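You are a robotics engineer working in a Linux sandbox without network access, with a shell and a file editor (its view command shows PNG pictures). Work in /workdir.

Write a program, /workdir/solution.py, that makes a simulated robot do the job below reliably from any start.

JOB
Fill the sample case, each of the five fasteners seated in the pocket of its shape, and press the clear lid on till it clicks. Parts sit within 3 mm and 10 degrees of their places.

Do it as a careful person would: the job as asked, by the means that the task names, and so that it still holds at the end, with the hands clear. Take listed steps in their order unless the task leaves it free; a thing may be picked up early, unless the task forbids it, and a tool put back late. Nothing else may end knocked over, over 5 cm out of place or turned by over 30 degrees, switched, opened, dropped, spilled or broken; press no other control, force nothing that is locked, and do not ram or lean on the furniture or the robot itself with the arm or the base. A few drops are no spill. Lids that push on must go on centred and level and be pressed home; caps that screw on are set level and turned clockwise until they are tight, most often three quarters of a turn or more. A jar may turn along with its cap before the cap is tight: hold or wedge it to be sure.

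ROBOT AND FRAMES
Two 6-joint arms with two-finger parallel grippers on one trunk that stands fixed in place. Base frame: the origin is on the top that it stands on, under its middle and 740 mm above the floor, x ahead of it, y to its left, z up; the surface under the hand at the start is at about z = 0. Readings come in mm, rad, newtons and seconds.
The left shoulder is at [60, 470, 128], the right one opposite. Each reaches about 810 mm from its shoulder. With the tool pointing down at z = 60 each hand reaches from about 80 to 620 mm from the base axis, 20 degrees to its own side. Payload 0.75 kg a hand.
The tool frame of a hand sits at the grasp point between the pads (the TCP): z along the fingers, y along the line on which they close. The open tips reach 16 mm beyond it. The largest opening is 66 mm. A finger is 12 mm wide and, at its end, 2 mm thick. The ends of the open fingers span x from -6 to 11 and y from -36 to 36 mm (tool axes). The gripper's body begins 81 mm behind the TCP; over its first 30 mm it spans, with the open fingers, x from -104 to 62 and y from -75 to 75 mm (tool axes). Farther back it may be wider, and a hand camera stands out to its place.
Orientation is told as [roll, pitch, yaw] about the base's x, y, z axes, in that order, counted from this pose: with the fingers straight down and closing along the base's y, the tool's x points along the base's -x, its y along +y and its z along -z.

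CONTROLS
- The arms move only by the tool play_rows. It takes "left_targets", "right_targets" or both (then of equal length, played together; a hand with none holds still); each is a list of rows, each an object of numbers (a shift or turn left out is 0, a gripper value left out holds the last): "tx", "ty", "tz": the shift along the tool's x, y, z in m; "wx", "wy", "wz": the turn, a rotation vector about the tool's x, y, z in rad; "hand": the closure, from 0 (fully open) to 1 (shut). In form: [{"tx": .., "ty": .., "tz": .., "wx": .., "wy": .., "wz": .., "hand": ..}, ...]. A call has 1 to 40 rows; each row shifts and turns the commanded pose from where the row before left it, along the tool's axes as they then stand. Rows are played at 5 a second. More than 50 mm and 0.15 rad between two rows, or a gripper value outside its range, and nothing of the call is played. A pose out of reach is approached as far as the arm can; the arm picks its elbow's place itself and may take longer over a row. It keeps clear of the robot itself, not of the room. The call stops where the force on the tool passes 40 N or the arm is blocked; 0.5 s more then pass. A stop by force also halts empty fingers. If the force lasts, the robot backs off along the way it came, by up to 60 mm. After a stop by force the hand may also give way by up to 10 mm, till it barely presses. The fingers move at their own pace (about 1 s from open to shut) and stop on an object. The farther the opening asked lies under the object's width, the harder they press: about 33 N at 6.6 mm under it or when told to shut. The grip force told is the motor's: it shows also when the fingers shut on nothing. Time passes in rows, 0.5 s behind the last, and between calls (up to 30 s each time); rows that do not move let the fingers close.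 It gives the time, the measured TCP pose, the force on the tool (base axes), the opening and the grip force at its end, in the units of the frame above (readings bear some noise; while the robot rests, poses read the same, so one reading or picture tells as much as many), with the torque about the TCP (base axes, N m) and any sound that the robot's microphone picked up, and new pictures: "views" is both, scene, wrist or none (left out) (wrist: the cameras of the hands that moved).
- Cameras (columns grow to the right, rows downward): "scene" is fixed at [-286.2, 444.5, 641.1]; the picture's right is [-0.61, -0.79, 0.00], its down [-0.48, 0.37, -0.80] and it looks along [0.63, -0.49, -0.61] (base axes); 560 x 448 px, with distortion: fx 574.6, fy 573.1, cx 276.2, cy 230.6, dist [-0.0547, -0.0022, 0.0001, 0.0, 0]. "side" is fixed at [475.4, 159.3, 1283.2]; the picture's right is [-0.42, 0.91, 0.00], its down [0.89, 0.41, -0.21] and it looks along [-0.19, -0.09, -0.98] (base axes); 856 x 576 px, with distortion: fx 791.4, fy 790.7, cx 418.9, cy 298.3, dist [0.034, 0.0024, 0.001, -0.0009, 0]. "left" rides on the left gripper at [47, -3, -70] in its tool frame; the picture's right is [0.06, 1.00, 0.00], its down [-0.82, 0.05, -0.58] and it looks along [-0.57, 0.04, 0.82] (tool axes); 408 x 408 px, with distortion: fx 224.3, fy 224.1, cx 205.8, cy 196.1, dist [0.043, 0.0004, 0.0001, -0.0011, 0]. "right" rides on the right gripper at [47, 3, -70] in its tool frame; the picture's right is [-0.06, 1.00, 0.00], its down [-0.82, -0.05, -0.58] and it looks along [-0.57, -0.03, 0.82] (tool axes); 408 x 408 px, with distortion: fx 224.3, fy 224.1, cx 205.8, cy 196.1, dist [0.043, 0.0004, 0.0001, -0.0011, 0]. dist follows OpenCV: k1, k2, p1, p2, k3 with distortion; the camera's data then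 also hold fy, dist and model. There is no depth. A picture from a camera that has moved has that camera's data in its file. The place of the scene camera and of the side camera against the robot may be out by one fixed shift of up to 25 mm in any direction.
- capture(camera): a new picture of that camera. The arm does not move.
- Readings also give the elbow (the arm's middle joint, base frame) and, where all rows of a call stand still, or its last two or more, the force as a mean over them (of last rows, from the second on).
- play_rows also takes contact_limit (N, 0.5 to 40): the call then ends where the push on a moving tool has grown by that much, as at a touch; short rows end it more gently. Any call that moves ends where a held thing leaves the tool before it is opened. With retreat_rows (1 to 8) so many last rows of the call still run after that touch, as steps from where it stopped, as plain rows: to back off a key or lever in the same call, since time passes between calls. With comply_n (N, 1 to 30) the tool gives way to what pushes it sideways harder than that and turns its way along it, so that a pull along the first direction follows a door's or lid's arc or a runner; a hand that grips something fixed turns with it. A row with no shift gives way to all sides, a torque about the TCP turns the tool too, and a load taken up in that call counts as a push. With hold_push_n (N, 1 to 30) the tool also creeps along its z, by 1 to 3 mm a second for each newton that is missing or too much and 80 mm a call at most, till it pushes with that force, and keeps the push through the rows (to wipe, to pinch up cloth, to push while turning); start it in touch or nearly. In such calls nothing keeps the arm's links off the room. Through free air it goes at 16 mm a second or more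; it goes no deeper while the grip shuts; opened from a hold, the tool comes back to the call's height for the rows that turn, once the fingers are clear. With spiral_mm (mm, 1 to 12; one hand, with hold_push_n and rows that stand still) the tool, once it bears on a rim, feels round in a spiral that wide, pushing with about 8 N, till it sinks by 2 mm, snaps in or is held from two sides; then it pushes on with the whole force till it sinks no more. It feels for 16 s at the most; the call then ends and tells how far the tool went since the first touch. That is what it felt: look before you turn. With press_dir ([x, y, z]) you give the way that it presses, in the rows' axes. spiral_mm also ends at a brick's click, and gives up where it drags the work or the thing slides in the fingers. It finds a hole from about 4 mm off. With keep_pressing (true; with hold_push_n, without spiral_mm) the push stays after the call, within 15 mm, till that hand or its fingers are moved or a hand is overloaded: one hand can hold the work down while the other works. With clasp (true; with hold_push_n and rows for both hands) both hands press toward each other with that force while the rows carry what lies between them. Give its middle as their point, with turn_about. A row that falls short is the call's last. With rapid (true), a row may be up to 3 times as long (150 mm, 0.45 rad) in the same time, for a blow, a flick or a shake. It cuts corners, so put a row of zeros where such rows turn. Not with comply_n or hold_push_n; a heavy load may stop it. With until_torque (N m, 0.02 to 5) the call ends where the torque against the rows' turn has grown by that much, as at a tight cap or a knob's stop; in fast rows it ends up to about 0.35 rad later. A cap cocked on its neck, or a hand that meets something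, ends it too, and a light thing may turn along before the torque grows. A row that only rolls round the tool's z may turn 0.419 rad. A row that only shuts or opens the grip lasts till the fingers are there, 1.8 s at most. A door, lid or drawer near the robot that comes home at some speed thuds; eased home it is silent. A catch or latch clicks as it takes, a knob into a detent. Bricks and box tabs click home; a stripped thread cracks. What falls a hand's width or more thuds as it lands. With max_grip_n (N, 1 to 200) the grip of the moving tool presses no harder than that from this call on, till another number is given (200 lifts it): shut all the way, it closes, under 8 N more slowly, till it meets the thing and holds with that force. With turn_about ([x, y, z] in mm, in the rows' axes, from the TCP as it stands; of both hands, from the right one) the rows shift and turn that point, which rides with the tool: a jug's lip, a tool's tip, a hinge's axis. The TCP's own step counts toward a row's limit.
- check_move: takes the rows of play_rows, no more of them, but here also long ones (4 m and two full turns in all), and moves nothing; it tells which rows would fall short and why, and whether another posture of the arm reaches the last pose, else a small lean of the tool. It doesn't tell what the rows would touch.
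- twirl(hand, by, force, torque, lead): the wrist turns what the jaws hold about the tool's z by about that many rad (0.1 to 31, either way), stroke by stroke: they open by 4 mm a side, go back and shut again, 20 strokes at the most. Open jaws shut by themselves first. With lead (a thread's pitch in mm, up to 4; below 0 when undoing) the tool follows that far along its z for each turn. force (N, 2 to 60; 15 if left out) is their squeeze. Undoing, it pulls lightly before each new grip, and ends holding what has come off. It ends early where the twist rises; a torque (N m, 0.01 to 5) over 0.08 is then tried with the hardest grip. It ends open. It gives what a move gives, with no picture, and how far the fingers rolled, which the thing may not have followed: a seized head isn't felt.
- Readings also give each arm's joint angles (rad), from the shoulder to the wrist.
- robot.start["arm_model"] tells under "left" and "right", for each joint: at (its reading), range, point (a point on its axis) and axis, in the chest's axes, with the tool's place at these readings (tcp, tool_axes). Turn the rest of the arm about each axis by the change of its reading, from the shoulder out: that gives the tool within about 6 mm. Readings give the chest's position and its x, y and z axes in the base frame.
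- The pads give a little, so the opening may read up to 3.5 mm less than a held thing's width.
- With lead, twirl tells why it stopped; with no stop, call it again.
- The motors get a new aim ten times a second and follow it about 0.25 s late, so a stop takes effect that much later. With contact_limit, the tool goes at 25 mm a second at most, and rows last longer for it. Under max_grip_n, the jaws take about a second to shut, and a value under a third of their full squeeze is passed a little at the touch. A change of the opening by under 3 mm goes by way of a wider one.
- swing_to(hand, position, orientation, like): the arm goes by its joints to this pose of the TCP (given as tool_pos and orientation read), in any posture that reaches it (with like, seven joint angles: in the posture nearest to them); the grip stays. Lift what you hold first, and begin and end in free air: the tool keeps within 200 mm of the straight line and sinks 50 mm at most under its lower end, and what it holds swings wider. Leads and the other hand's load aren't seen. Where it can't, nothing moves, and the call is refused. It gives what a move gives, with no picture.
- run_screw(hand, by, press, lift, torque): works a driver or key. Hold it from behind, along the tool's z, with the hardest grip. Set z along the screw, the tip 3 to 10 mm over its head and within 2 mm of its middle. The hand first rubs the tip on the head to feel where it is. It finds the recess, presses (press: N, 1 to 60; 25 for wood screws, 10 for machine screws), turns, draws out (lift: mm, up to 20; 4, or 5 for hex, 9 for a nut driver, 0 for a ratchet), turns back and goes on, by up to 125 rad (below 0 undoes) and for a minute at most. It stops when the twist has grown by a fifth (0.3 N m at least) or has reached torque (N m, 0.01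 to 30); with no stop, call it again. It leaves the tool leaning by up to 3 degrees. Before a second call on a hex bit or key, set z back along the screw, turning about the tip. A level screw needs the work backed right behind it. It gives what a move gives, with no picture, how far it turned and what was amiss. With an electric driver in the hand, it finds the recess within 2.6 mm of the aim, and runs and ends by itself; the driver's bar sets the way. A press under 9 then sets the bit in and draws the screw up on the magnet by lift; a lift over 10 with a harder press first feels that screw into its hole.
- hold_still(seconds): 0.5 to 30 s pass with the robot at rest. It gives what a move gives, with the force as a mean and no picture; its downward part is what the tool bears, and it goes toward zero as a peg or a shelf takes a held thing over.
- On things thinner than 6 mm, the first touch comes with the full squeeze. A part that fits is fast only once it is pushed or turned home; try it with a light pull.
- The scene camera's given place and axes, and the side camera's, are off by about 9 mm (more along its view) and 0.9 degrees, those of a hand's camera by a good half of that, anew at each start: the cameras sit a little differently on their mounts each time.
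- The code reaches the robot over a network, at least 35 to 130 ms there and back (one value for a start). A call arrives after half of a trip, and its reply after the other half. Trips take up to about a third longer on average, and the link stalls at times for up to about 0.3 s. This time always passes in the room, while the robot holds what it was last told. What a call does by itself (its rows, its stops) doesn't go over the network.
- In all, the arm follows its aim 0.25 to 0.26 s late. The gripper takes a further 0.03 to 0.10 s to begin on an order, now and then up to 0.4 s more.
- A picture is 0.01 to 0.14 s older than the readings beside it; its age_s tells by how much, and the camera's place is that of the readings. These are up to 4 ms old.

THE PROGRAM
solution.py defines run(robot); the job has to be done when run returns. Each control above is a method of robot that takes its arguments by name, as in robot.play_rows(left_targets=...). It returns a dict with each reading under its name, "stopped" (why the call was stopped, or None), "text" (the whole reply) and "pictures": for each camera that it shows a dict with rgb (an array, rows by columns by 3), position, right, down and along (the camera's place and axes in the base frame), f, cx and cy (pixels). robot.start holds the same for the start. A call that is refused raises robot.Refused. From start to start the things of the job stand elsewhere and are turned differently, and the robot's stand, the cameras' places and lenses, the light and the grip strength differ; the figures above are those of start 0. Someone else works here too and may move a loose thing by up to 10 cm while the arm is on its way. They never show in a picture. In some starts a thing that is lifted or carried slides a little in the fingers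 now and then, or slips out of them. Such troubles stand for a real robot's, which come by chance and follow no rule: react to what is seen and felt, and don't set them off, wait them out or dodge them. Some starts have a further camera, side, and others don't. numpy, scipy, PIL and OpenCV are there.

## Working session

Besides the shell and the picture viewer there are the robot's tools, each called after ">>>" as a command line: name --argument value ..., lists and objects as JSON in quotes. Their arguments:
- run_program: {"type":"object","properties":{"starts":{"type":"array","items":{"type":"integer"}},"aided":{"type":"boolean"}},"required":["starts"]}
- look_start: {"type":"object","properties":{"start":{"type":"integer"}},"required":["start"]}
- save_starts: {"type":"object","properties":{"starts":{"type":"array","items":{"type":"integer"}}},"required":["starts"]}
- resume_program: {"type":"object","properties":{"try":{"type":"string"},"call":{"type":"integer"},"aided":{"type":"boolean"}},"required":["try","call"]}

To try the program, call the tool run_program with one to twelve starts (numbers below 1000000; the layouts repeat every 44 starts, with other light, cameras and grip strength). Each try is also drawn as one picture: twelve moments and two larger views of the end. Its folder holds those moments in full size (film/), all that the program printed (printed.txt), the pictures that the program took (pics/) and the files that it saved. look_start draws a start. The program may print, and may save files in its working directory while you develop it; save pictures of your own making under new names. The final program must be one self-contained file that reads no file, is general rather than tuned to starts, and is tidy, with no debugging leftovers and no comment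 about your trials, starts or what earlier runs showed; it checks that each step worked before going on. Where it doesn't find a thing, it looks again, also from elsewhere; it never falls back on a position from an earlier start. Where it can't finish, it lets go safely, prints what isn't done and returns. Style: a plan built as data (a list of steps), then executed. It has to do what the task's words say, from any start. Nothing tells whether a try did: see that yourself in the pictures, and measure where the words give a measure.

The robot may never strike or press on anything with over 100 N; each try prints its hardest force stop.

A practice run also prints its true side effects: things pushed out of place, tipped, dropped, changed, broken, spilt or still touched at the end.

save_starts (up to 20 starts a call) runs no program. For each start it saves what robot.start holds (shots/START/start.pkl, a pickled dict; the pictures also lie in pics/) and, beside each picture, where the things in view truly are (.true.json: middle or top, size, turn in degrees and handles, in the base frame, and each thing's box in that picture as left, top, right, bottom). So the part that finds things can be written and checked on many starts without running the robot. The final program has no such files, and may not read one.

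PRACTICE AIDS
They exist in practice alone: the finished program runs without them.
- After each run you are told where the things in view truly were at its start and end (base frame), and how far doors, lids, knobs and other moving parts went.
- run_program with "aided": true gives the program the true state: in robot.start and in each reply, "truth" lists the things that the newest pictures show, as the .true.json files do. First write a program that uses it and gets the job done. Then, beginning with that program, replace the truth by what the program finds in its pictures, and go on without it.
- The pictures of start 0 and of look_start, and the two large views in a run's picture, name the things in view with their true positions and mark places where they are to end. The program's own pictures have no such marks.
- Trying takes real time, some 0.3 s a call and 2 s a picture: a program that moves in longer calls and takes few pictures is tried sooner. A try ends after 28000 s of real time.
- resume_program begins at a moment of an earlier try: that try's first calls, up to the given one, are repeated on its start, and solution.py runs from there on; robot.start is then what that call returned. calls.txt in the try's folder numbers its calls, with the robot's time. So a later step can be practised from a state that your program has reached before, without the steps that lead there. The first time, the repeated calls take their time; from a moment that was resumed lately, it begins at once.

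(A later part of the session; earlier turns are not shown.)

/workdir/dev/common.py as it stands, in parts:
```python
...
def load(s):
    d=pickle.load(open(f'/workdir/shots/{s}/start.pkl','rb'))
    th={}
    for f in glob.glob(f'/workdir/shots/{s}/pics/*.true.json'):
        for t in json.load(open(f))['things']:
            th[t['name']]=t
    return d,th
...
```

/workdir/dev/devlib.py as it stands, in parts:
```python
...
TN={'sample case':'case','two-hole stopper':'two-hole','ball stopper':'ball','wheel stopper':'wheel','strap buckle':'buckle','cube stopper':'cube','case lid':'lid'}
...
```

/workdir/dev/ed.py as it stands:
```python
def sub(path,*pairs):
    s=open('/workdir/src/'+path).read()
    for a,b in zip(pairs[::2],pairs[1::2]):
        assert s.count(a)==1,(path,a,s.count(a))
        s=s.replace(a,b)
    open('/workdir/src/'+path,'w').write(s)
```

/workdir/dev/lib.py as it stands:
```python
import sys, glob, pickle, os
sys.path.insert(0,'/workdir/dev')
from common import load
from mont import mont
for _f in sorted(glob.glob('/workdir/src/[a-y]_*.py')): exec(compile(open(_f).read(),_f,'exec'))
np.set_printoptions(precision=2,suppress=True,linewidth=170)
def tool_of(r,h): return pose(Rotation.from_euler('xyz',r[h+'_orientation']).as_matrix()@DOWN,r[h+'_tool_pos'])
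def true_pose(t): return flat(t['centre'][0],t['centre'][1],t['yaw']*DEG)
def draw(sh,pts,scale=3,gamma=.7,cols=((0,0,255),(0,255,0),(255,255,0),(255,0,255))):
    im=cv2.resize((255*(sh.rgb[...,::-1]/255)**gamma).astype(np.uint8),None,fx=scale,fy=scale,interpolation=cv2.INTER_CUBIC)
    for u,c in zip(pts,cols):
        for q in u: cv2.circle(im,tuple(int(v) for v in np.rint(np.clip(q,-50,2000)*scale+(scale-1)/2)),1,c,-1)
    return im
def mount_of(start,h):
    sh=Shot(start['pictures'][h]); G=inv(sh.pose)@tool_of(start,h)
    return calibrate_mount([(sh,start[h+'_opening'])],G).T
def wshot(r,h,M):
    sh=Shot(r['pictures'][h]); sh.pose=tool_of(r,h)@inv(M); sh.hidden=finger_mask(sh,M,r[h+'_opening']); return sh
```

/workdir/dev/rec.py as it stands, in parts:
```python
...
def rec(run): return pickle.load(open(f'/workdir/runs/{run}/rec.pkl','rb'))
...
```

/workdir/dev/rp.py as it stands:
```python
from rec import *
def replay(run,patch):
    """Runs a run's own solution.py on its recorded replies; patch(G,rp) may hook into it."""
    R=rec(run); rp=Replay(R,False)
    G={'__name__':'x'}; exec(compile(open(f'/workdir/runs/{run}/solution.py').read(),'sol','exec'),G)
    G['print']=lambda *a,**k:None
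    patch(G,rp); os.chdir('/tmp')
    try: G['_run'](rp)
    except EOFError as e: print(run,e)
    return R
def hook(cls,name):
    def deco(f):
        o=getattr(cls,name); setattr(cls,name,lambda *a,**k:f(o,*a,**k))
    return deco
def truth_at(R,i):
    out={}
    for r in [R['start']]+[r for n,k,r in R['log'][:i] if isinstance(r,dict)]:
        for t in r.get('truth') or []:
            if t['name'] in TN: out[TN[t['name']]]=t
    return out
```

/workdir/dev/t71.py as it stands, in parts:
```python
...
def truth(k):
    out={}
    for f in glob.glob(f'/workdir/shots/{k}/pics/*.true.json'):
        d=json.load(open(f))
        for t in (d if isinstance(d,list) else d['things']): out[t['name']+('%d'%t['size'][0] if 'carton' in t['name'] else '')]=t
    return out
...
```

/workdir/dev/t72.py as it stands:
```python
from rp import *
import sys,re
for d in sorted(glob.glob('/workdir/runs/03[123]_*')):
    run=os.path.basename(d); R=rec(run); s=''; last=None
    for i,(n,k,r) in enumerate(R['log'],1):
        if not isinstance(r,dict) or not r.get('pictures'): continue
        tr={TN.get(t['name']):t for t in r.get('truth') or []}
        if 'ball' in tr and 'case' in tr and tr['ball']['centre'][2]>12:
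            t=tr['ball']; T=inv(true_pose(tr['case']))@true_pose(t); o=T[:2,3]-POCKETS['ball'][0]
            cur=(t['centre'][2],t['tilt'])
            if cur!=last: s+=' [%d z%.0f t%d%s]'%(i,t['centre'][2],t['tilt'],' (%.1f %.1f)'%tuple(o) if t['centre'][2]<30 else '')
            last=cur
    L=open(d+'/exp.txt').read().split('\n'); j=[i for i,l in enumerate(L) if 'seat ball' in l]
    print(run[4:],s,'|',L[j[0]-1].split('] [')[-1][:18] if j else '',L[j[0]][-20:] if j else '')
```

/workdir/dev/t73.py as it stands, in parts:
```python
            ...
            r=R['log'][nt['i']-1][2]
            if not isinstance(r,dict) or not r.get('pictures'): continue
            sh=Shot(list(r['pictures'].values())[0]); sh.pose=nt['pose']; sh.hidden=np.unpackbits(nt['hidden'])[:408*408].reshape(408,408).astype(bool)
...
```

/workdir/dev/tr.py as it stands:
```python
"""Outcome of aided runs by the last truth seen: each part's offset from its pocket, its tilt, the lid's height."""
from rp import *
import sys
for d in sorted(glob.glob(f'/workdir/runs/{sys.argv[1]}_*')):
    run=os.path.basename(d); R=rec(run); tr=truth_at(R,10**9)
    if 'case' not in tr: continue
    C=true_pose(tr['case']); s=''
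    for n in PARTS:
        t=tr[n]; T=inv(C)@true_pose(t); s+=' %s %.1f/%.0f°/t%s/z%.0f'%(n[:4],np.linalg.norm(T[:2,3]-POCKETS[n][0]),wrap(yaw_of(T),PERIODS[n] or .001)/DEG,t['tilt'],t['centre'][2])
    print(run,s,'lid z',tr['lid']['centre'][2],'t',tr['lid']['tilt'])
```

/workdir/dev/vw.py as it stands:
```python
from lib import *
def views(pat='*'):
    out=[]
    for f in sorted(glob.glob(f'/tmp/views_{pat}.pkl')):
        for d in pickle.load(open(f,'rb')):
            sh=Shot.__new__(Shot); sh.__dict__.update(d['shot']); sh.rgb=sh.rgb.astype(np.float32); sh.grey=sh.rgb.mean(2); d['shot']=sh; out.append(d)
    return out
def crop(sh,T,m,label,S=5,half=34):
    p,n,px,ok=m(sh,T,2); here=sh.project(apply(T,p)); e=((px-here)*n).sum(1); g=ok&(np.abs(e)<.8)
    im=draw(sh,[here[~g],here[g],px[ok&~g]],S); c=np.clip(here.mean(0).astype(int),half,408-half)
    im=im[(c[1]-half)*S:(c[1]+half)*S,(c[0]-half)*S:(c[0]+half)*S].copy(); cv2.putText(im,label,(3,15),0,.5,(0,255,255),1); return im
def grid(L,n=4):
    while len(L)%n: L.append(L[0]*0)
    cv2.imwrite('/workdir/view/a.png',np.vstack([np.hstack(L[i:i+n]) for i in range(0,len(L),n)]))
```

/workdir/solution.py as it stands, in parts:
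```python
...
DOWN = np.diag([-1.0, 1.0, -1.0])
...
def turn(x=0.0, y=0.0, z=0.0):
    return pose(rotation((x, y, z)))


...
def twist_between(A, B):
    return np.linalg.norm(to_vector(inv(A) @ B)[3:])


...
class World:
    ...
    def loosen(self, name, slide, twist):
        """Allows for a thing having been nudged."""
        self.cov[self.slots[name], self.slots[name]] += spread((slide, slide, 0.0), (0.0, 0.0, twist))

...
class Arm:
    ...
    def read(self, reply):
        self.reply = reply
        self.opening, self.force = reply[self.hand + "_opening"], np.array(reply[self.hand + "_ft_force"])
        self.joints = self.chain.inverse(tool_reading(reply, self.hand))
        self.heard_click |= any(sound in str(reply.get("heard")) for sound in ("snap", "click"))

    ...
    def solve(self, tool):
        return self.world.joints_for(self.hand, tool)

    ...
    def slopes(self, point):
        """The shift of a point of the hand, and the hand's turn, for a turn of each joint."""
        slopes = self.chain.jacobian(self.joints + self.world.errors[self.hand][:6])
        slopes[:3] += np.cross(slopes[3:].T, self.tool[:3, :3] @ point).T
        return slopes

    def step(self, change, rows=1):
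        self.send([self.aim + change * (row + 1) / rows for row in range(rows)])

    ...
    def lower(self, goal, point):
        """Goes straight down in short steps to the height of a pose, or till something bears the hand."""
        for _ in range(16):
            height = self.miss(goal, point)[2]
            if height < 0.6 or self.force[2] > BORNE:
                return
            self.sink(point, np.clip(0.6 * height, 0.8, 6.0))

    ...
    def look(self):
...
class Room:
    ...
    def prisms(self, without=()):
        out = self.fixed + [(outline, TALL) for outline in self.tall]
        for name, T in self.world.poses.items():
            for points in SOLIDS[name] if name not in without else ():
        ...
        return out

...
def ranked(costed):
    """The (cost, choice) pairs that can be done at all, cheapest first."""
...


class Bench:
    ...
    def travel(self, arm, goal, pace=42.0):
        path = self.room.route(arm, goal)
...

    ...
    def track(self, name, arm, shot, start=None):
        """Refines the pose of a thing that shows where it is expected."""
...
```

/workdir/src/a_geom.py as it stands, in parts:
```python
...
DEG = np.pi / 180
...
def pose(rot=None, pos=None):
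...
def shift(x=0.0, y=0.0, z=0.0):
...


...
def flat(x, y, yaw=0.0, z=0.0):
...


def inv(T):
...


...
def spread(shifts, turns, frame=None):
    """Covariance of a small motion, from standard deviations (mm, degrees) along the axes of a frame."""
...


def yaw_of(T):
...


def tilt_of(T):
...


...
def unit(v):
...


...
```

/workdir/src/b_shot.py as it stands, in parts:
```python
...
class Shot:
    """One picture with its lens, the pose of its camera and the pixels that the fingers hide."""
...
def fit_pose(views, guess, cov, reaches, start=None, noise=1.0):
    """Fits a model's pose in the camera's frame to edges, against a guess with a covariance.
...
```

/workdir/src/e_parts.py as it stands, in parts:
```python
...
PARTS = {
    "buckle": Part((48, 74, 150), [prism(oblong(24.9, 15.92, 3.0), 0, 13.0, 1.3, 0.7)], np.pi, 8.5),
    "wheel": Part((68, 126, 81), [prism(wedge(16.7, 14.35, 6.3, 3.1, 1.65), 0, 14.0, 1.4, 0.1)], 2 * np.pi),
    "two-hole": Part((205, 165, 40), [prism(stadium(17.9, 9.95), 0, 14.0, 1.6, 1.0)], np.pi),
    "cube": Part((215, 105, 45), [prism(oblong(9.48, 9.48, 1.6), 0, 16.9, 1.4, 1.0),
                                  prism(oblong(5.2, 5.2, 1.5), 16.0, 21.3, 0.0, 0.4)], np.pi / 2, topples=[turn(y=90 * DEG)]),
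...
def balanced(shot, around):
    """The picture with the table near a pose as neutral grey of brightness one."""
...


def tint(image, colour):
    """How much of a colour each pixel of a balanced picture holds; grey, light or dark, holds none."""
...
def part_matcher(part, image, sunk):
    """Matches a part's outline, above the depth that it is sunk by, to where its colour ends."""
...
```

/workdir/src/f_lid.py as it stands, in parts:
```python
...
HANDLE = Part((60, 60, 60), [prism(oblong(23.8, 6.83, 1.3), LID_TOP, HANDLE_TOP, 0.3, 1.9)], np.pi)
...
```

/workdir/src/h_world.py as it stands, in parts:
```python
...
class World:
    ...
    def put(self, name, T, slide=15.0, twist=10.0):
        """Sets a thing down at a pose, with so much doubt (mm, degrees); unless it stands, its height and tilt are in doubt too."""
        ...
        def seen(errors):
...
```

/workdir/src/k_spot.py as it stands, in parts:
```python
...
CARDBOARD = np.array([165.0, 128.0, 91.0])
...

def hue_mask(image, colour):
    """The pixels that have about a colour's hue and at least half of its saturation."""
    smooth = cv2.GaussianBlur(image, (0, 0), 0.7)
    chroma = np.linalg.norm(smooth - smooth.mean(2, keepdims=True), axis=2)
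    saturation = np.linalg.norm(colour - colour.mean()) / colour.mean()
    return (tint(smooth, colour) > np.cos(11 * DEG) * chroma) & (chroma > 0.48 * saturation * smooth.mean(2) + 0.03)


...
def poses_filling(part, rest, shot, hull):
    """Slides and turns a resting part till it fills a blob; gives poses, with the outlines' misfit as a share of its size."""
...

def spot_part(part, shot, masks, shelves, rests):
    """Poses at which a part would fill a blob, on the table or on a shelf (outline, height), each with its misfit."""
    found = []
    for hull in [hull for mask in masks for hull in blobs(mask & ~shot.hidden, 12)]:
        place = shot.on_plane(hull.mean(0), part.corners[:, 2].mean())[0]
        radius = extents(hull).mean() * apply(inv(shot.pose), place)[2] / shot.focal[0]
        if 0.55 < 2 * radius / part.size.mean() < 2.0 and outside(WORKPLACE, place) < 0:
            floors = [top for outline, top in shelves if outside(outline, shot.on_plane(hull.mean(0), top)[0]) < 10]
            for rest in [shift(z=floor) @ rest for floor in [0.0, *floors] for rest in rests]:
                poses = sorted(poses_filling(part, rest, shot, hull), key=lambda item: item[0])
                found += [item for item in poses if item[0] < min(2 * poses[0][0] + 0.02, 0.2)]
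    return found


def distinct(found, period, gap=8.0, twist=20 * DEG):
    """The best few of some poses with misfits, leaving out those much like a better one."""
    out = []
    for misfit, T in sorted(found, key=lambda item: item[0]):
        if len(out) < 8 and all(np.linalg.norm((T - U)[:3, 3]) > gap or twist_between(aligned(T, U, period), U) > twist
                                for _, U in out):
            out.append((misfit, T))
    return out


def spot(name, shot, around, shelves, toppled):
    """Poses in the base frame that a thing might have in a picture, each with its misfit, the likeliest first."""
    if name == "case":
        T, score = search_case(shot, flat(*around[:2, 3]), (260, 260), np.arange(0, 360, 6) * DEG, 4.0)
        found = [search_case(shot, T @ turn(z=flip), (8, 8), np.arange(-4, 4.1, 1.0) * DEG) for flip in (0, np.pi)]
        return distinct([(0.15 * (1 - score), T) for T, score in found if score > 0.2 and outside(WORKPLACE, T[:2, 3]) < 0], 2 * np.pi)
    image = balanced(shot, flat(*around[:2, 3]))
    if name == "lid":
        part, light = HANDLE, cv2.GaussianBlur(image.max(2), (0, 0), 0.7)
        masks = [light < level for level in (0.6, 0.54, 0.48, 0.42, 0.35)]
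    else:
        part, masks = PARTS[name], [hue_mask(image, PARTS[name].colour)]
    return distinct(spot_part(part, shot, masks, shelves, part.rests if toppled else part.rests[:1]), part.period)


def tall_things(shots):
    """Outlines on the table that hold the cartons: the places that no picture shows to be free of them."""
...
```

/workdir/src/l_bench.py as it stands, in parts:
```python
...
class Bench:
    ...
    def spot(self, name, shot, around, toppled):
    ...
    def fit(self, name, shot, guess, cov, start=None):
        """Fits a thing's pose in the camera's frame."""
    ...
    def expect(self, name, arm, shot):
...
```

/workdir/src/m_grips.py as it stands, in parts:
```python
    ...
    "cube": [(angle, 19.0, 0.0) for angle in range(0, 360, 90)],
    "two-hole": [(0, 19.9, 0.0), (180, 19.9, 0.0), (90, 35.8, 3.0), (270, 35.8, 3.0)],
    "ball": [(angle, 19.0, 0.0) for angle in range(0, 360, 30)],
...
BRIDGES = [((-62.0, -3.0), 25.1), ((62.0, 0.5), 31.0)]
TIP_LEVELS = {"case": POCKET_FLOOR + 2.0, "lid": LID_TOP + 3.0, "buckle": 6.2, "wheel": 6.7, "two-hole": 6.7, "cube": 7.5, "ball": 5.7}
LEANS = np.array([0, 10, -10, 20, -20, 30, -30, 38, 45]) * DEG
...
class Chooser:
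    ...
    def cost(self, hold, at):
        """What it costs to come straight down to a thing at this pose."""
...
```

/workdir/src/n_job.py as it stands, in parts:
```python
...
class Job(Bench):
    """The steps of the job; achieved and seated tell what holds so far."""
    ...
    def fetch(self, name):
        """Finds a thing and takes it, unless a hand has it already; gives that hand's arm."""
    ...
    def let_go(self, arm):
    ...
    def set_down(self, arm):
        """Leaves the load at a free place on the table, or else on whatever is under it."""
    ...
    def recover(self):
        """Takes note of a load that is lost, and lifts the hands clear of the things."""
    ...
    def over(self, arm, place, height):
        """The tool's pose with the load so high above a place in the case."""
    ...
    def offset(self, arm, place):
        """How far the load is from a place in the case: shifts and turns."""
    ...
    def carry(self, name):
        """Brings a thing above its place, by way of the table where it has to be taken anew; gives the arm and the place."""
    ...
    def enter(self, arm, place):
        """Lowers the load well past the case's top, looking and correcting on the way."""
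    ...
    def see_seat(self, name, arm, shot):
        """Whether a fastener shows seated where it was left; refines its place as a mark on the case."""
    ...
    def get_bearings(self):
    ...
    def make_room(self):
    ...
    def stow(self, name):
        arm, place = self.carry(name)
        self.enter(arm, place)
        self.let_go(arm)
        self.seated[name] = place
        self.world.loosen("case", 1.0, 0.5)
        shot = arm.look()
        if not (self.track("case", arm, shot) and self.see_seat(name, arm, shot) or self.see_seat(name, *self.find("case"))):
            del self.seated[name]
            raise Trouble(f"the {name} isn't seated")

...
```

```bash
cd /workdir/dev; cat > t74.py <<'EOF'
from rp import *
import json
def stats(c,ref):
    ch=c-c.mean(); r=ref-ref.mean(); u=unit(r); w=np.cross(unit(np.ones(3)),u)
    return np.array([np.degrees(np.arctan2(ch@w,ch@u)), np.linalg.norm(ch)/c.mean()/(np.linalg.norm(r)/ref.mean()), np.linalg.norm(ch), c.mean()])
R=rec('033_start34'); Y=PARTS['two-hole'].colour
L=[]
for i,(u,v) in ((19,(270,55)),(22,(140,142)),(29,(317,140))):
    sh=Shot(list(R['log'][i-1][2]['pictures'].values())[0]); im=balanced(sh,flat(244,-117))
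    c=sh.rgb[v-30:v+30,u-30:u+30]; L.append(cv2.resize(c[...,::-1].astype(np.uint8),None,fx=7,fy=7,interpolation=cv2.INTER_NEAREST))
    b=im[v-12:v+12,u-12:u+12].reshape(-1,3); t=tint(b,Y); k=np.argsort(-t)
    print(i,'white',sh.rgb[0,0]/im[0,0]); 
    for j in (0,30,80,150,220,400): print('  ',b[k[j]],stats(b[k[j]],Y))
cv2.imwrite('/workdir/view/a.png',np.hstack(L))
print('cardboard',stats(CARDBOARD,Y),stats(CARDBOARD,PARTS['cube'].colour))
sh=Shot(list(R['log'][31][2]['pictures'].values())[0]); im=balanced(sh,flat(268,206)); c=np.median(im[125:140,135:155].reshape(-1,3),0); print('floor',c,stats(c,Y))
# fixed cameras over all layouts
rows=[]
for f in sorted(glob.glob('/workdir/shots/*/pics/*.true.json')):
    tr=json.load(open(f)); im=cv2.imread(f.replace('.true.json','.png'))[...,::-1].astype(float)
    for t in (tr if isinstance(tr,list) else tr.get('things',[])):
        n=TN.get(t['name'])
        if n in PARTS and 'box' in t:
            l,tp,r,b=map(int,t['box']); 
            if r-l<8 or b-tp<8: continue
            around=im[max(tp-15,0):b+15,max(l-15,0):r+15].reshape(-1,3); w=np.median(around[around.min(1)>=np.percentile(around.min(1),60)],0)
            px=im[max(tp,0):b,max(l,0):r].reshape(-1,3)/w; 
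            if len(px)<30: continue
            ch=np.linalg.norm(px-px.mean(1,keepdims=True),axis=1); c=np.median(px[ch>=np.percentile(ch,70)],0)
            rows.append((n,f[15:],w.max(),*stats(c,PARTS[n].colour)))
for n in PARTS:
    print(n)
    for r in sorted([r for r in rows if r[0]==n and r[2]>235],key=lambda r:r[4])[:8]: print('  ',r[1],np.array(r[2:]))
EOF
timeout 550 python t74.py
```

```text
19 white [226.43 217.79 185.83]
   [0.94 0.84 0.37] [4.39 0.68 0.43 0.71]
   [0.9  0.8  0.38] [2.86 0.64 0.39 0.69]
   [1.08 1.09 0.7 ] [14.84  0.37  0.31  0.96]
   [1.1  1.13 0.79] [17.97  0.3   0.27  1.01]
   [0.73 0.71 0.44] [8.9  0.42 0.23 0.63]
   [1.08 1.15 0.86] [26.76  0.24  0.22  1.03]
22 white [254.31 248.93 216.79]
   [0.88 0.8  0.38] [4.3  0.62 0.38 0.69]
   [1.   0.98 0.57] [10.32  0.46  0.35  0.85]
   [1.   1.02 0.65] [15.86  0.37  0.3   0.89]
   [1.   1.02 0.71] [16.3   0.31  0.25  0.91]
   [1.   1.02 0.75] [17.54  0.26  0.21  0.93]
   [0.95 0.9  0.87] [-22.78   0.07   0.06   0.9 ]
29 white [224.   216.   186.81]
   [0.86 0.76 0.28] [3.98 0.78 0.44 0.63]
   [1.08 1.03 0.58] [8.86 0.48 0.39 0.9 ]
   [0.98 0.98 0.59] [13.92  0.42  0.32  0.85]
   [1.01 1.01 0.7 ] [13.52  0.31  0.26  0.91]
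   [0.86 0.8  0.67] [-4.05  0.19  0.13  0.78]
   [0.97 0.95 0.95] [-43.82   0.01   0.01   0.96]
cardboard [-16.56   0.46  52.33 128.  ] [  9.64   0.41  52.33 128.  ]
floor [1.18 1.14 1.08] [-10.1    0.08   0.08   1.13]
buckle
wheel
two-hole
   34/pics/000_side.true.json [254.     5.16   0.3    0.22   0.84]
   34/pics/000_scene.true.json [255.     6.7    0.46   0.3    0.74]
   34/pics/000_right.true.json [245.    -1.93   0.51   0.34   0.75]
cube
ball
```

View /workdir/view/a.png

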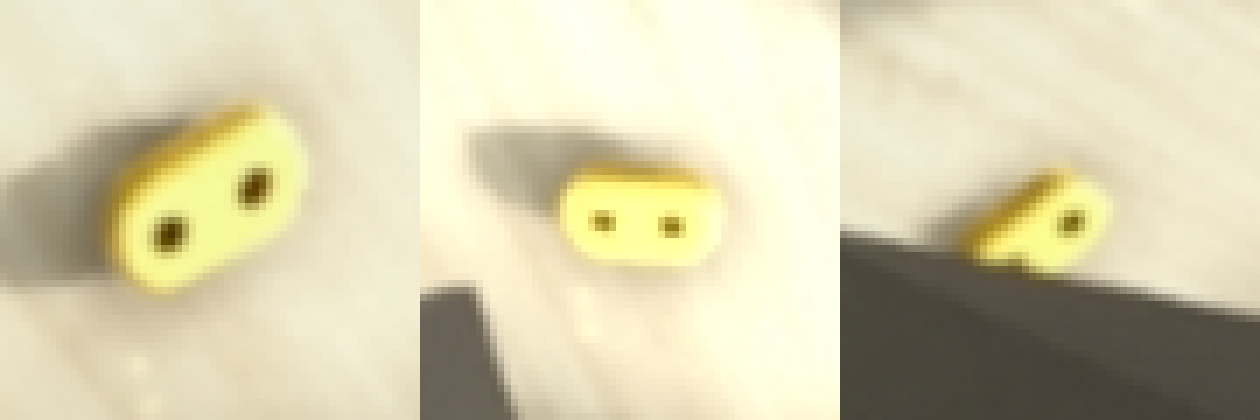

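```bash
cd /workdir; grep -n -i -E 'ball|>>' runs/033_start31/exp.txt | cut -c1-220 | head -40; cat dev/ed.py
```

```text
6:46   find ball (99,335,0,0°) (112,334,-0,12°) calls 3 ball 0.35/19 ball 0.81/34 ball 0.84/43 ball 0.82/36 ball 1.00/52
27:155 >> seat the two-hole: the two-hole isn't where it was
45:267   find ball (111,333,-0,13°) (120,337,12,-163° TILT 114) calls 3 ball 0.76/35 ball 0.65/34 ball 0.80/36 ball 0.79/34 ball 0.83/44
46:267 >> seat the ball: no way to take the ball
47:270   find ball (120,337,12,-163° TILT 114) (120,336,12,-162° TILT 114) calls 3 ball 0.69/33 ball 0.78/32 ball 0.67/34 ball 0.65/31 ball 0.84/42
48:270 >> seat the ball: no way to take the ball
49:273   find ball (120,336,12,-162° TILT 114) (120,336,11,-162° TILT 114) calls 3 ball 0.67/33 ball 0.79/33 ball 0.67/32 ball 0.65/33 ball 0.84/42
50:273 >> seat the ball: no way to take the ball
51:276   find ball (120,336,11,-162° TILT 114) (120,336,11,-160° TILT 114) calls 3 ball 0.67/33 ball 0.68/32 ball 0.79/33 ball 0.65/31 ball 0.82/41
52:276 >> seat the ball: no way to take the ball
53:279   find ball (120,336,11,-160° TILT 114) (120,336,11,-160° TILT 114) calls 3 ball 0.67/33 ball 0.79/33 ball 0.67/34 ball 0.65/31 ball 0.84/42
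54:279 >> seat the ball: no way to take the ball
55:282   find ball (120,336,11,-160° TILT 114) (120,336,11,-160° TILT 113) calls 3 ball 0.66/33 ball 0.65/32 ball 0.79/33 ball 0.65/31 ball 0.84/42
56:282 >> seat the ball: no way to take the ball
57:285   find ball (120,336,11,-160° TILT 113) (119,336,11,-160° TILT 114) calls 3 ball 0.68/34 ball 0.65/32 ball 0.79/33 ball 0.79/33 ball 0.84/42
58:285 >> seat the ball: no way to take the ball
59:288   find ball (119,336,11,-160° TILT 114) (119,336,11,-160° TILT 114) calls 3 ball 0.65/32 ball 0.65/31 ball 0.76/32 ball 0.67/33 ball 0.84/42
60:288 >> seat the ball: no way to take the ball
61:289 >> Not done: seat the ball; check the filling; press the lid on
def sub(path,*pairs):
    s=open('/workdir/src/'+path).read()
    for a,b in zip(pairs[::2],pairs[1::2]):
        assert s.count(a)==1,(path,a,s.count(a))
        s=s.replace(a,b)
    open('/workdir/src/'+path,'w').write(s)
```

```bash
cd /workdir/dev; cat > t75.py <<'EOF'
from rp import *
from vw import crop,grid
class Stop(BaseException): pass
def patch(G,rp):
    @hook(G['Bench'],'observe')
    def _(o,J,name,arm,shot,*a):
        if rp.i==267:
            print('last',J.poses[name][:3,3],'eye',shot.pose[:3,3])
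            for top in (False,True):
                for m,T in J.spot(name,shot,J.poses[name],top):
                    J.world.put('guess',T,6.,8.); f=J.fit(name,shot,*J.expect('guess',arm,shot)[:2]); J.poses.pop('guess')
                    print(top,'%.3f'%m,T[:3,3],'%.0f'%(tilt_of(T)/DEG),'%.2f/%d'%(f.share,f.good))
            f=J.fit(name,shot,*J.expect(name,arm,shot)[:2]); print('track',f.share,f.good)
            raise Stop
        return o(J,name,arm,shot,*a)
try: replay('033_start31',patch)
except Stop: pass
EOF
timeout 300 python t75.py
```

```text
last [110.79 332.59  -0.  ] eye [236.49 377.08 145.87]
False 0.110 [114.69 334.93   0.  ] 0 1.00/53
True 0.053 [119.72 340.52  13.14] 114 0.82/37
True 0.053 [121.81 336.79  13.14] 114 0.83/44
True 0.054 [122.09 333.57  13.14] 114 0.82/37
True 0.067 [105.3  331.1    7.13] 75 0.80/36
True 0.069 [121.41 330.    13.14] 114 0.76/35
True 0.072 [117.   342.92  13.14] 114 0.65/34
True 0.076 [104.42 334.77   7.13] 75 0.80/36
True 0.083 [107.19 327.75   7.13] 75 0.79/34
track 1.0 53
```

```bash
cd /workdir/dev; cp -r ../src ../bak/src_033; python - <<'EOF'
from ed import sub
sub('k_spot.py',
'''def hue_mask(image, colour):
    """The pixels that have about a colour's hue and at least half of its saturation."""''',
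'''def hue_mask(image, colour, share=0.48):
    """The pixels that have about a colour's hue and at least a share of its saturation."""''',
'(chroma > 0.48 * saturation','(chroma > share * saturation',
'''def spot_part(part, shot, masks, shelves, rests):
    """Poses at which a part would fill a blob, on the table or on a shelf (outline, height), each with its misfit."""''',
'''def spot_part(part, shot, masks, shelves, rest):
    """Poses at which a resting part would fill a blob, on the table or on a shelf (outline, height), each with its misfit."""''',
'''            for rest in [shift(z=floor) @ rest for floor in [0.0, *floors] for rest in rests]:
                poses = sorted(poses_filling(part, rest, shot, hull), key=lambda item: item[0])''',
'''            for floor in [0.0, *floors]:
                poses = sorted(poses_filling(part, shift(z=floor) @ rest, shot, hull), key=lambda item: item[0])''',
'''    image = balanced(shot, flat(*around[:2, 3]))
    if name == "lid":
        part, light = HANDLE, cv2.GaussianBlur(image.max(2), (0, 0), 0.7)
        masks = [light < level for level in (0.6, 0.54, 0.48, 0.42, 0.35)]
    else:
        part, masks = PARTS[name], [hue_mask(image, PARTS[name].colour)]
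    return distinct(spot_part(part, shot, masks, shelves, part.rests if toppled else part.rests[:1]), part.period)
''',
'''    image = balanced(shot, flat(*around[:2, 3]))
    part, light = PARTS.get(name, HANDLE), cv2.GaussianBlur(image.max(2), (0, 0), 0.7)
    if name == "lid":
        masks = [light < level for level in (0.6, 0.54, 0.48, 0.42, 0.35)]
    else:
        plain, bleached = hue_mask(image, part.colour), hue_mask(image, np.minimum(1.3 * part.colour, 215), 0.24)
        masks = [plain, plain | bleached & (light > 0.85)]
    rests = part.rests if toppled else part.rests[:1]
    return [item for rest in rests for item in distinct(spot_part(part, shot, masks, shelves, rest), part.period)]
''',
'len(out) < 8 and','len(out) < 6 and')
EOF
cat > t76.py <<'EOF'
"""False and missed sightings of the parts over recorded pictures."""
from rp import *
import sys
tot=Counter()
for d in sorted(glob.glob('/workdir/runs/03[23]_*/rec.pkl'))[int(sys.argv[1])::2]:
    run=d.split('/')[-2]; R=rec(run); seen=set()
    for nt in R['notes']:
        i=nt['i']
        if i in seen or nt['pose'][2,3]<170: continue
        seen.add(i); r=R['log'][i-1][2]
        if not isinstance(r,dict) or not r.get('pictures') or i<20: continue
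        sh=Shot(list(r['pictures'].values())[0]); sh.pose=nt['pose']; sh.hidden=np.unpackbits(nt['hidden'])[:408*408].reshape(408,408).astype(bool)
        tr=truth_at(R,i); around=sh.pose@nt['T']
        for n,P in PARTS.items():
            if n not in tr: continue
            im=balanced(sh,flat(*around[:2,3]))
            for m,T in spot(n,sh,around,[],False):
                if np.linalg.norm(T[:2,3]-tr[n]['centre'][:2])>70:
                    f=fit_pose([(sh,part_matcher(P,im,-1))],inv(sh.pose)@T,spread((6,6,1.5),(.5,.5,8)),(8,5,3,2))
                    tot['false']+=1
                    if f.share>.55 and f.good>=12:
                        near=min(tr,key=lambda k:np.linalg.norm(T[:2,3]-tr[k]['centre'][:2]))
                        print(run,i,n,'misfit %.2f share %.2f/%d'%(m,f.share,f.good),T[:2,3],near,'%.0f'%np.linalg.norm(T[:2,3]-tr[near]['centre'][:2]),'z',tr[n]['centre'][2],flush=True)
        tot['pics']+=1
print(tot)
EOF
(timeout 560 python t76.py 0 > /tmp/o0 2>&1 &  timeout 560 python t76.py 1 >/tmp/o1 2>&1; wait); cat /tmp/o0 /tmp/o1 | head -80
```

```text
032_start17 346 cube misfit 0.19 share 0.59/13 [629.01 248.08] lid 272 z 26.0
032_start30 306 wheel misfit 0.11 share 0.74/26 [ 286.56 -231.02] two-hole 169 z 22.0
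032_start30 306 wheel misfit 0.14 share 0.69/24 [ 285.97 -230.81] two-hole 168 z 22.0
Counter({'pics': 254, 'false': 15})
032_start12 29 cube misfit 0.18 share 0.56/15 [610.06  80.27] lid 127 z 11.0
032_start12 29 cube misfit 0.19 share 0.59/16 [609.97  80.22] lid 127 z 11.0
033_start20 46 cube misfit 0.20 share 0.75/12 [577.1  421.23] lid 290 z 11.0
033_start27 23 wheel misfit 0.20 share 0.79/30 [ 270.78 -247.6 ] buckle 176 z 7.0
033_start27 43 wheel misfit 0.19 share 0.74/29 [ 271.04 -244.45] buckle 173 z 7.0
Counter({'pics': 202, 'false': 27})
```

```bash
cd /workdir/dev; cat > t77.py <<'EOF'
from rp import *
from vw import crop,grid
R=rec('033_start34'); M=mount_of(R['start'],'right'); L=[]
for i in (19,22,29):
    r=R['log'][i-1][2]; sh=wshot(r,'right',M); P=PARTS['two-hole']; im=balanced(sh,flat(244,-117))
    for m,T in spot('two-hole',sh,flat(244,-117),[],False)[:2]:
        mt=part_matcher(P,im,-1); f=fit_pose([(sh,mt)],inv(sh.pose)@T,spread((6,6,5),(3,3,8)),(8,5,3,2))
        print(i,'%.3f'%m,T[:2,3],yaw_of(T)/DEG,'%.2f/%d'%(f.share,f.good),yaw_of(sh.pose@f.T)/DEG); L.append(crop(sh,f.T,mt,str(i)))
grid(L)
EOF
python t77.py
```

```text
19 0.058 [ 269.72 -123.42] 165.0 0.97/56 163.78289227553233
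19 0.107 [ 269.86 -123.26] 7.499999999999999 0.92/54 -13.137525652590913
22 0.040 [ 275.58 -100.6 ] 165.0 0.80/32 163.36237638888272
29 0.177 [ 264.41 -144.21] 112.49999999999999 0.48/12 112.25395887862949
29 0.188 [ 264.5  -144.29] 135.0 0.58/14 135.2411583462519
```

View /workdir/view/a.png

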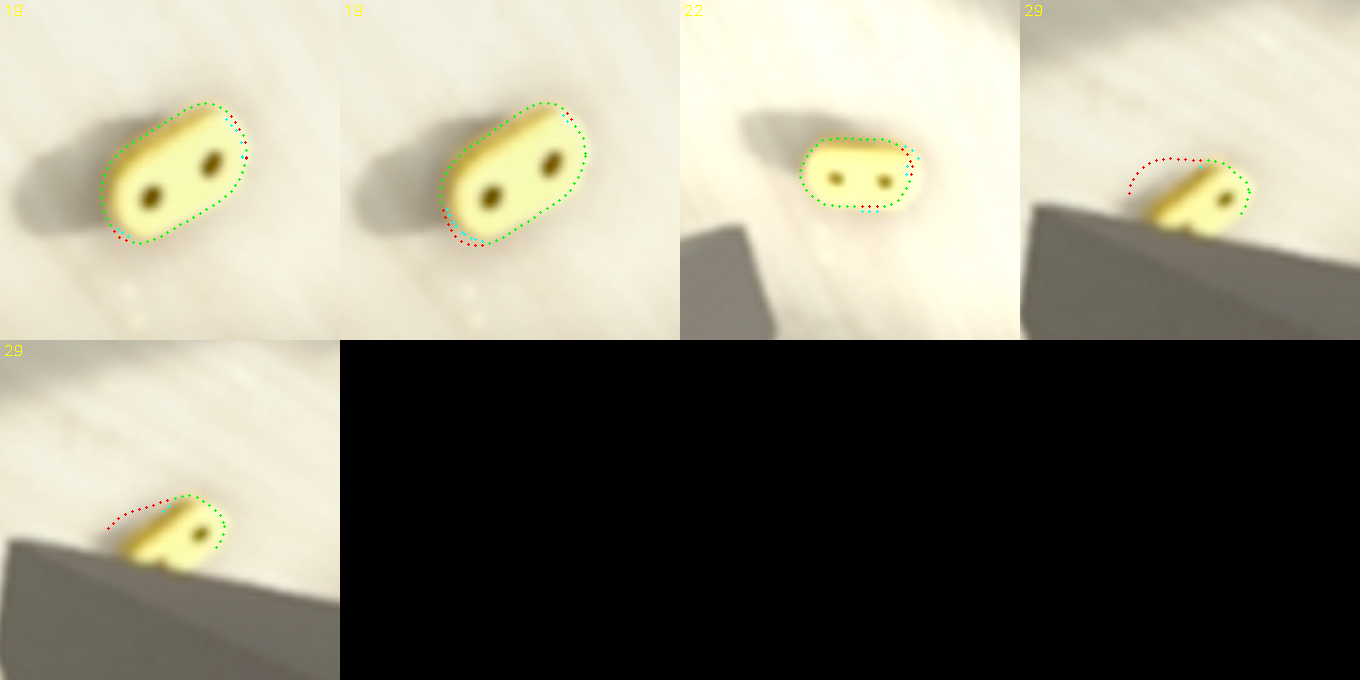

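```bash
cd /workdir/dev; timeout 500 python t72.py; python tr.py 033
```

```text
start11  [373 z90 t1] [375 z48 t1] [381 z36 t1] [389 z28 t0 (-0.7 0.2)] [394 z26 t0 (-1.3 1.0)] | -1.05  1.27  2.58   [-0.49  1.24  0.26]
start18  [315 z92 t1] [317 z52 t1] [321 z36 t0] [342 z28 t1 (0.1 3.2)] [347 z26 t0 (0.8 2.0)] |  2.98  0.09  2.26   [ 1.52 -0.17 -0.36]
start30  [327 z88 t1] [329 z50 t0] [334 z36 t1] [350 z28 t1 (2.0 0.5)] [359 z26 t32 (-2.5 -0.1)] |  1.39  0.17  1.88   ball False 0.57/39 
start9  [357 z90 t1] [359 z50 t1] [365 z36 t1] [385 z27 t1 (1.5 1.0)] [391 z26 t0 (-0.5 0.7)] | -0.66 -1.25  1.87   [ 0.59 -0.25 -0.24]
start11  [327 z88 t1] [329 z50 t1] [334 z35 t0] [364 z28 t1 (-0.2 -0.1)] [370 z26 t0 (-0.7 0.8)] |  0.71 -0.33  2.11   [ 0.05  0.60  0.08]
start12  [279 z92 t0] [281 z51 t0] [285 z36 t1] [307 z27 t1 (2.0 -1.9)] [313 z26 t6 (1.9 -0.9)] [367 z26 t5 (1.9 0.1)] |  1.14 -1.16  1.52   [ 0.66 -0.86 -0.16]
start15  [276 z85 t2] [278 z52 t1] [283 z36 t1] [305 z29 t1 (0.4 0.7)] [311 z26 t0 (0.4 0.7)] | -0.03  0.66  2.88   [ 0.63  1.25  0.05]
start16  [254 z90 t0] [256 z52 t1] [261 z36 t1] [281 z28 t2 (-3.0 2.5)] [283 z47 t1] [288 z36 t1] [302 z28 t1 (-2.0 0.5)] [309 z26 t0 (-0.3 -0.6)] |  0.04  1.03  2.60   [ 0.71 -0.14  0.19]
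start17  [306 z90 t0] [308 z51 t0] [313 z36 t0] [328 z28 t0 (-0.7 1.7)] [334 z26 t8 (0.3 1.5)] [384 z26 t7 (0.3 1.5)] |  0.91  0.98  2.52   [ 1.01  1.18  0.11]
start19  |  
start30  [249 z88 t5] [251 z50 t4] [255 z35 t4] [271 z27 t4 (1.0 0.8)] [278 z26 t1 (1.6 -0.0)] [328 z26 t0 (1.6 -0.0)] |  0.59 -0.15  1.82   [ 0.98 -0.40  0.02]
start9  [281 z89 t1] [283 z49 t0] [287 z35 t1] [305 z27 t1 (0.2 -0.2)] [310 z26 t0 (-1.8 -0.4)] | -0.78  0.09  2.19   [-0.12  0.81  0.08]
start19  [291 z88 t1] [293 z54 t0] [297 z37 t0] [311 z29 t1 (1.1 -1.8)] [318 z26 t0 (-0.7 -0.8)] | -0.92 -0.79  2.71   [-0.47  0.46 -0.07]
start20  [244 z90 t1] [246 z52 t1] [251 z36 t1] [268 z28 t1 (0.2 -0.1)] [273 z26 t0 (0.1 -1.1)] |  0.25  0.70  2.15   [ 0.15 -0.48  0.05]
start21  [266 z85 t0] [268 z52 t1] [273 z35 t0] [290 z26 t1 (-0.6 1.4)] [297 z26 t0 (0.3 0.9)] |  0.61  1.58  1.62   [ 0.41  0.55 -0.16]
start22  [294 z89 t1] [296 z49 t1] [300 z36 t0] [320 z28 t0 (-0.5 0.0)] [327 z26 t0 (-0.5 -1.0)] |  0.26 -0.31  3.51   [-0.02 -0.66  0.07]
start23  [240 z92 t0] [242 z49 t1] [246 z36 t1] [260 z28 t0 (-1.5 0.7)] [265 z26 t1 (-1.5 0.7)] [319 z26 t0 (-1.5 0.7)] |  0.53  0.82  2.02   [ 0.23  0.28 -0.22]
start25  [270 z87 t1] [272 z50 t1] [277 z36 t1] [300 z28 t1 (0.4 0.8)] [306 z26 t0 (0.2 -1.2)] |  0.06  0.45  2.47   [ 0.06 -1.43  0.12]
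start26  [247 z91 t1] [249 z50 t0] [254 z36 t1] [290 z27 t1 (-1.7 -1.4)] [295 z26 t7 (-1.7 -1.4)] [356 z26 t6 (-1.7 -1.4)] | -2.19 -0.76  2.34   [-1.26 -1.14  0.21]
start27  [280 z94 t1] [282 z51 t1] [288 z36 t1] [310 z28 t1 (0.4 -1.1)] [318 z26 t9 (1.3 0.0)] |  0.42  0.89  2.44   [-0.89  1.32  0.27]
start29  [270 z89 t0] [272 z51 t1] [276 z36 t1] [296 z28 t1 (1.0 0.0)] [304 z26 t4 (-1.0 -1.0)] [353 z26 t3 (-1.0 -1.0)] | -0.06  0.32  3.02   [-1.46  1.64 -0.13]
start31  |  
start32  [274 z94 t1] [276 z51 t1] [279 z36 t0] [302 z28 t0 (1.7 -0.9)] [310 z26 t7 (1.7 -0.9)] [359 z26 t6 (1.7 -0.9)] |  0.23 -1.07  1.88   [ 0.08 -1.04 -0.09]
start34  [457 z91 t0] [459 z52 t0] [463 z35 t1] [481 z27 t1 (-1.1 0.1)] [487 z26 t0 (-0.7 -1.3)] | -1.29 -0.03  1.82   [-1.00 -0.65  0.19]
033_start19  buck 0.2/0°/t0/z22 whee 0.2/1°/t0/z22 two- 0.5/0°/t0/z22 cube 0.5/-0°/t0/z26 ball 1.1/-0°/t0/z26 lid z 34.0 t 0
033_start20  buck 0.9/0°/t0/z22 whee 0.9/0°/t0/z22 two- 1.3/0°/t0/z22 cube 0.3/0°/t0/z26 ball 1.2/0°/t0/z26 lid z 34.0 t 0
033_start21  buck 0.9/1°/t0/z22 whee 0.2/0°/t0/z22 two- 1.1/0°/t0/z22 cube 1.2/0°/t0/z26 ball 1.0/-0°/t0/z26 lid z 34.0 t 0
033_start22  buck 0.5/0°/t0/z22 whee 1.2/0°/t0/z22 two- 1.0/0°/t0/z22 cube 1.2/0°/t0/z26 ball 1.1/-0°/t0/z26 lid z 34.0 t 0
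033_start23  buck 1.2/-1°/t0/z22 whee 0.2/0°/t0/z22 two- 0.6/0°/t0/z22 cube 1.1/0°/t0/z26 ball 1.3/0°/t0/z26 lid z 34.0 t 0
033_start25  buck 0.5/0°/t0/z22 whee 0.5/1°/t0/z22 two- 0.7/1°/t0/z22 cube 0.3/0°/t0/z26 ball 1.2/0°/t0/z26 lid z 34.0 t 0
033_start26  buck 0.9/0°/t0/z22 whee 0.7/-1°/t0/z22 two- 0.4/0°/t0/z22 cube 0.7/-1°/t0/z26 ball 2.2/-0°/t4/z26 lid z 34.0 t 0
033_start27  buck 0.6/0°/t0/z22 whee 0.6/0°/t0/z22 two- 0.5/0°/t0/z22 cube 1.1/0°/t0/z26 ball 1.3/0°/t7/z26 lid z 34.0 t 0
033_start29  buck 0.0/-1°/t0/z22 whee 1.0/-1°/t0/z22 two- 0.0/0°/t0/z22 cube 1.4/0°/t0/z26 ball 1.4/-0°/t1/z26 lid z 34.0 t 0
033_start31  buck 0.6/0°/t0/z22 whee 0.6/0°/t0/z22 two- 0.9/1°/t0/z22 cube 0.5/0°/t0/z26 ball 179.5/-0°/t0/z11 lid z 25.0 t 0
033_start32  buck 0.9/0°/t0/z22 whee 0.9/0°/t0/z22 two- 0.4/0°/t0/z22 cube 0.7/0°/t0/z26 ball 1.7/-0°/t5/z26 lid z 34.0 t 0
033_start34  buck 0.8/0°/t0/z22 whee 0.6/0°/t0/z22 two- 377.8/-51°/t0/z7 cube 0.6/-1°/t0/z26 ball 1.5/0°/t0/z26 lid z 25.0 t 0
```

```bash
cd /workdir; grep -h -A1 'pick ball' runs/03[23]_*/exp.txt | grep -v '^--' | paste - - | sed -E 's/.*(lean [0-9]+) (r [0-9]+).*(opening [0-9.]+ tips [0-9.]+).*/\1 \2 \3/' | sort -k8 -n | column -c 200; for p in buckle wheel two-hole cube; do echo $p $(grep -h -A1 "pick $p" runs/03[23]_*/exp.txt | grep -o 'tips [0-9.]*' | cut -d' ' -f2 | sort -n); done
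```

```text
buckle 3.0 4.1 4.3 4.7 4.8 5.0 5.1 5.2 5.5 5.7 5.7 6.1 6.1 6.2 6.3 6.3 6.3 6.7 6.7 6.8 6.8 6.9
wheel 4.3 5.2 5.5 5.7 5.8 5.9 6.2 6.2 6.2 6.2 6.4 6.4 6.4 6.5 6.6 6.8 7.1 7.2 7.5 7.6
two-hole 2.9 5.1 5.1 5.2 5.9 6.2 6.3 6.4 6.6 6.6 6.6 6.6 6.6 6.7 6.7 6.7 6.8 7.0 7.0 7.4
cube 4.9 6.2 6.4 6.4 6.4 6.5 6.5 6.7 6.7 6.7 6.8 7.0 7.2 7.2 7.4 7.5 7.6 7.6 7.6 7.8bash: column: command not found
```

```bash
cd /workdir; grep -h -A1 'pick ball' runs/03[23]_*/exp.txt | grep -v '^--' | paste - - | sed -E 's/.*(lean [0-9]+) (r [0-9]+).*(opening [0-9.]+ tips [0-9.]+).*/\1 \2 \3/' | sort -k8 -n;  grep -h -A1 'pick ' runs/03[23]_*/exp.txt | grep -B1 -E 'tips [234]\.' | cut -c1-150
```

```text
231   pick ball left (188,139,-0,9°) lean 0 r 355 t=252	235     opening 36.0   ball 1.00/70 ball 0.00/0
291   pick ball left (529,13,-0,26°) lean 30 r 655 t=357	295     opening 36.0   ball 1.00/74 ball 0.00/0
lean 20 r 574 opening 17.2 tips 4.1
lean 20 r 604 opening 17.5 tips 4.1
lean 10 r 539 opening 17.4 tips 4.2
lean 0 r 396 opening 17.2 tips 4.5
lean 30 r 654 opening 17.6 tips 4.8
lean 10 r 464 opening 17.4 tips 4.9
lean 10 r 367 opening 17.4 tips 5.2
lean 0 r 449 opening 17.4 tips 5.4
lean 20 r 281 opening 17.6 tips 5.4
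lean 0 r 297 opening 17.4 tips 5.5
lean 10 r 504 opening 17.3 tips 5.5
lean 10 r 550 opening 17.1 tips 5.6
lean 20 r 463 opening 17.4 tips 5.7
lean 0 r 445 opening 17.4 tips 5.8
lean 0 r 236 opening 17.2 tips 6.0
lean 0 r 460 opening 17.2 tips 6.1
lean 0 r 271 opening 17.4 tips 6.4
lean 0 r 369 opening 17.4 tips 6.4
53   pick buckle left (501,59,0,117°) lean 30 r 603 t=76
65     opening 48.8 tips 4.3 [-0.05 -0.22  1.73 -0.08  0.57  0.04] buck 1.00/113 buck 1.00/169 buck 1.00/130
--
260   pick ball left (434,35,-0,-42°) lean 20 r 574 t=297
272     opening 17.2 tips 4.1 [ 0.65 -0.33  1.62  0.01  0.01 -0.12] ball 1.00/55 ball 0.96/71 ball 1.00/49
--
240   pick ball left (236,116,-0,9°) lean 0 r 396 t=261
251     opening 17.2 tips 4.5 [-0.42  0.22  1.10  0.20 -0.23 -0.01] ball 1.00/68 ball 1.00/85 ball 1.00/51
--
169   pick two-hole left (367,-34,-0,27°) lean 10 r 590 t=209
181     opening 34.4 tips 2.9 [ 0.05 -1.75  3.76  0.09 -0.03 -0.47] two- 0.93/95 two- 0.98/127 two- 0.99/95
--
55   pick buckle left (322,-131,-0,78°) lean 30 r 655 t=84
73     opening 31.0 tips 3.0 [ 2.40  0.10  3.16  0.24 -0.53 -0.02] buck 1.00/112 buck 0.99/170 buck 0.99/158
--
40   pick buckle left (275,180,-0,142°) lean 20 r 361 t=51
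51     opening 31.0 tips 4.7 [-1.29  0.17  1.48  0.10 -0.31 -0.18] buck 1.00/122 buck 1.00/178 buck 0.99/185
--
93   pick wheel left (482,227,-0,-53°) lean 0 r 487 t=106
104     opening 33.2 tips 4.3 [ 0.04  0.37  2.27 -0.07 -0.30  0.34] whee 0.99/114 whee 0.97/156 whee 0.99/124
--
267   pick ball left (245,45,-0,-5°) lean 10 r 464 t=273
278     opening 17.4 tips 4.9 [-0.03 -0.01  0.80  0.04  0.30  0.04] ball 0.97/77 ball 1.00/90 ball 0.97/61
--
277   pick ball left (528,13,-0,1°) lean 30 r 654 t=354
288     opening 17.6 tips 4.8 [ 0.33 -0.37  0.92 -0.02  0.27 -0.21] ball 1.00/75 ball 1.00/87 ball 0.98/56
--
43   pick buckle left (188,51,0,105°) lean 0 r 438 t=56
53     opening 30.7 tips 4.8 [-0.67  0.10  1.33 -0.11 -0.01 -0.07] buck 0.83/114 buck 1.00/191 buck 1.00/194
--
219   pick cube left (400,24,-0,62°) lean 10 r 561 t=264
231     opening 18.0 tips 4.9 [ 0.02 -1.09  2.64 -0.05 -0.00  0.41] cube 1.00/71 cube 1.00/97 cube 1.00/63
--
280   pick ball left (347,-61,0,-11°) lean 20 r 604 t=332
291     opening 17.5 tips 4.1 [-0.23  0.36  1.62  0.01  0.05 -0.11] ball 1.00/54 ball 0.90/64 ball 0.84/37
--
257   pick ball left (253,-34,-0,6°) lean 10 r 539 t=288
267     opening 17.4 tips 4.2 [ 0.04 -1.02  1.49 -0.11 -0.29 -0.04] ball 0.97/56 ball 1.00/77 ball 1.00/46
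--
55   pick buckle left (492,-45,0,112°) lean 38 r 672 t=83
66     opening 30.9 tips 4.1 [-2.41  0.25  2.13  0.06 -0.30 -0.70] buck 1.00/111 buck 0.91/155 buck 0.90/123
```

```bash
cd /workdir/dev; python - <<'EOF'
from ed import sub
sub('m_grips.py','"ball": 5.7}','"ball": 6.6}')
sub('n_job.py','''        self.enter(arm, place)
        self.let_go(arm)
        self.seated[name] = place''','''        self.enter(arm, place)
        arm.lower(self.over(arm, place, -0.6), arm.load_pose[:3, 3])
        self.let_go(arm)
        self.seated[name] = place''')
EOF
cat > e21.py <<'EOF'


def oblique(J,arm,lean,unlike=None):
    target=(J.poses['case']@J.seated['ball'])[:3,3]+(0,0,10); prisms=J.room.prisms(); opts=[]
    heading=np.arctan2(*(target-arm.chain.shoulder)[1::-1])
    for yaw in np.arange(-150,181,30)*DEG:
        rot=(turn(z=heading+yaw)@pose(DOWN)@turn(y=-lean))[:3,:3]
        sight=np.array([-np.sin(40*DEG),0,np.cos(40*DEG)])
        tool=pose(rot,target-rot@(inv(arm.mount)[:3,3]+165*sight))
        if unlike is None or 50*DEG<twist_between(unlike,tool)<130*DEG: opts.append((J.room.cost(arm,tool,66,prisms,20.)+.3*np.abs(arm.solve(tool)-arm.joints).max() if arm.solve(tool) is not None else np.inf,tool))
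    for _,tool in ranked(opts)[:1]:
        J.travel(arm,tool); shot=arm.look(); J.track('case',arm,shot); J.see_seat('ball',arm,shot); return tool

def run(robot):
    J=Job(robot); J.get_bearings(); J.make_room()
    for k in range(5):
        try:
            arm,place=J.carry('ball'); J.enter(arm,place)
            if k<4: arm.lower(J.over(arm,place,-0.6),arm.load_pose[:3,3]); print('settled',J.offset(arm,place)[:3],arm.force)
            else: arm.step(np.linalg.solve(arm.slopes(arm.load_pose[:3,3]),np.r_[0,0,0,arm.tool[:3,1]*.22]),3); print('tilted')
            J.let_go(arm); J.seated['ball']=place; J.world.loosen('case',1.,.5); shot=arm.look(); J.track('case',arm,shot); J.see_seat('ball',arm,shot)
            print('TRUTH',k,robot.truth['ball stopper'])
            if k in (0,4): oblique(J,arm,14*DEG,oblique(J,arm,14*DEG))
            del J.seated['ball']
            if k<4:
                a=J.fetch('ball')
                J.set_down(a)
        except Trouble as t:
            print('trouble',t); J.seated.pop('ball',None); J.recover()
EOF
cat > mk2.sh <<'EOF'
#!/bin/bash
# experiment with its own run(), logged
cat /workdir/src/[a-y]_*.py /workdir/dev/devlib.py /workdir/dev/$1 /workdir/dev/log.py > /workdir/solution.py
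EOF
bash mk2.sh e21.py; python -c "import ast;ast.parse(open('/workdir/solution.py').read())"
```

```text
(no output)
```

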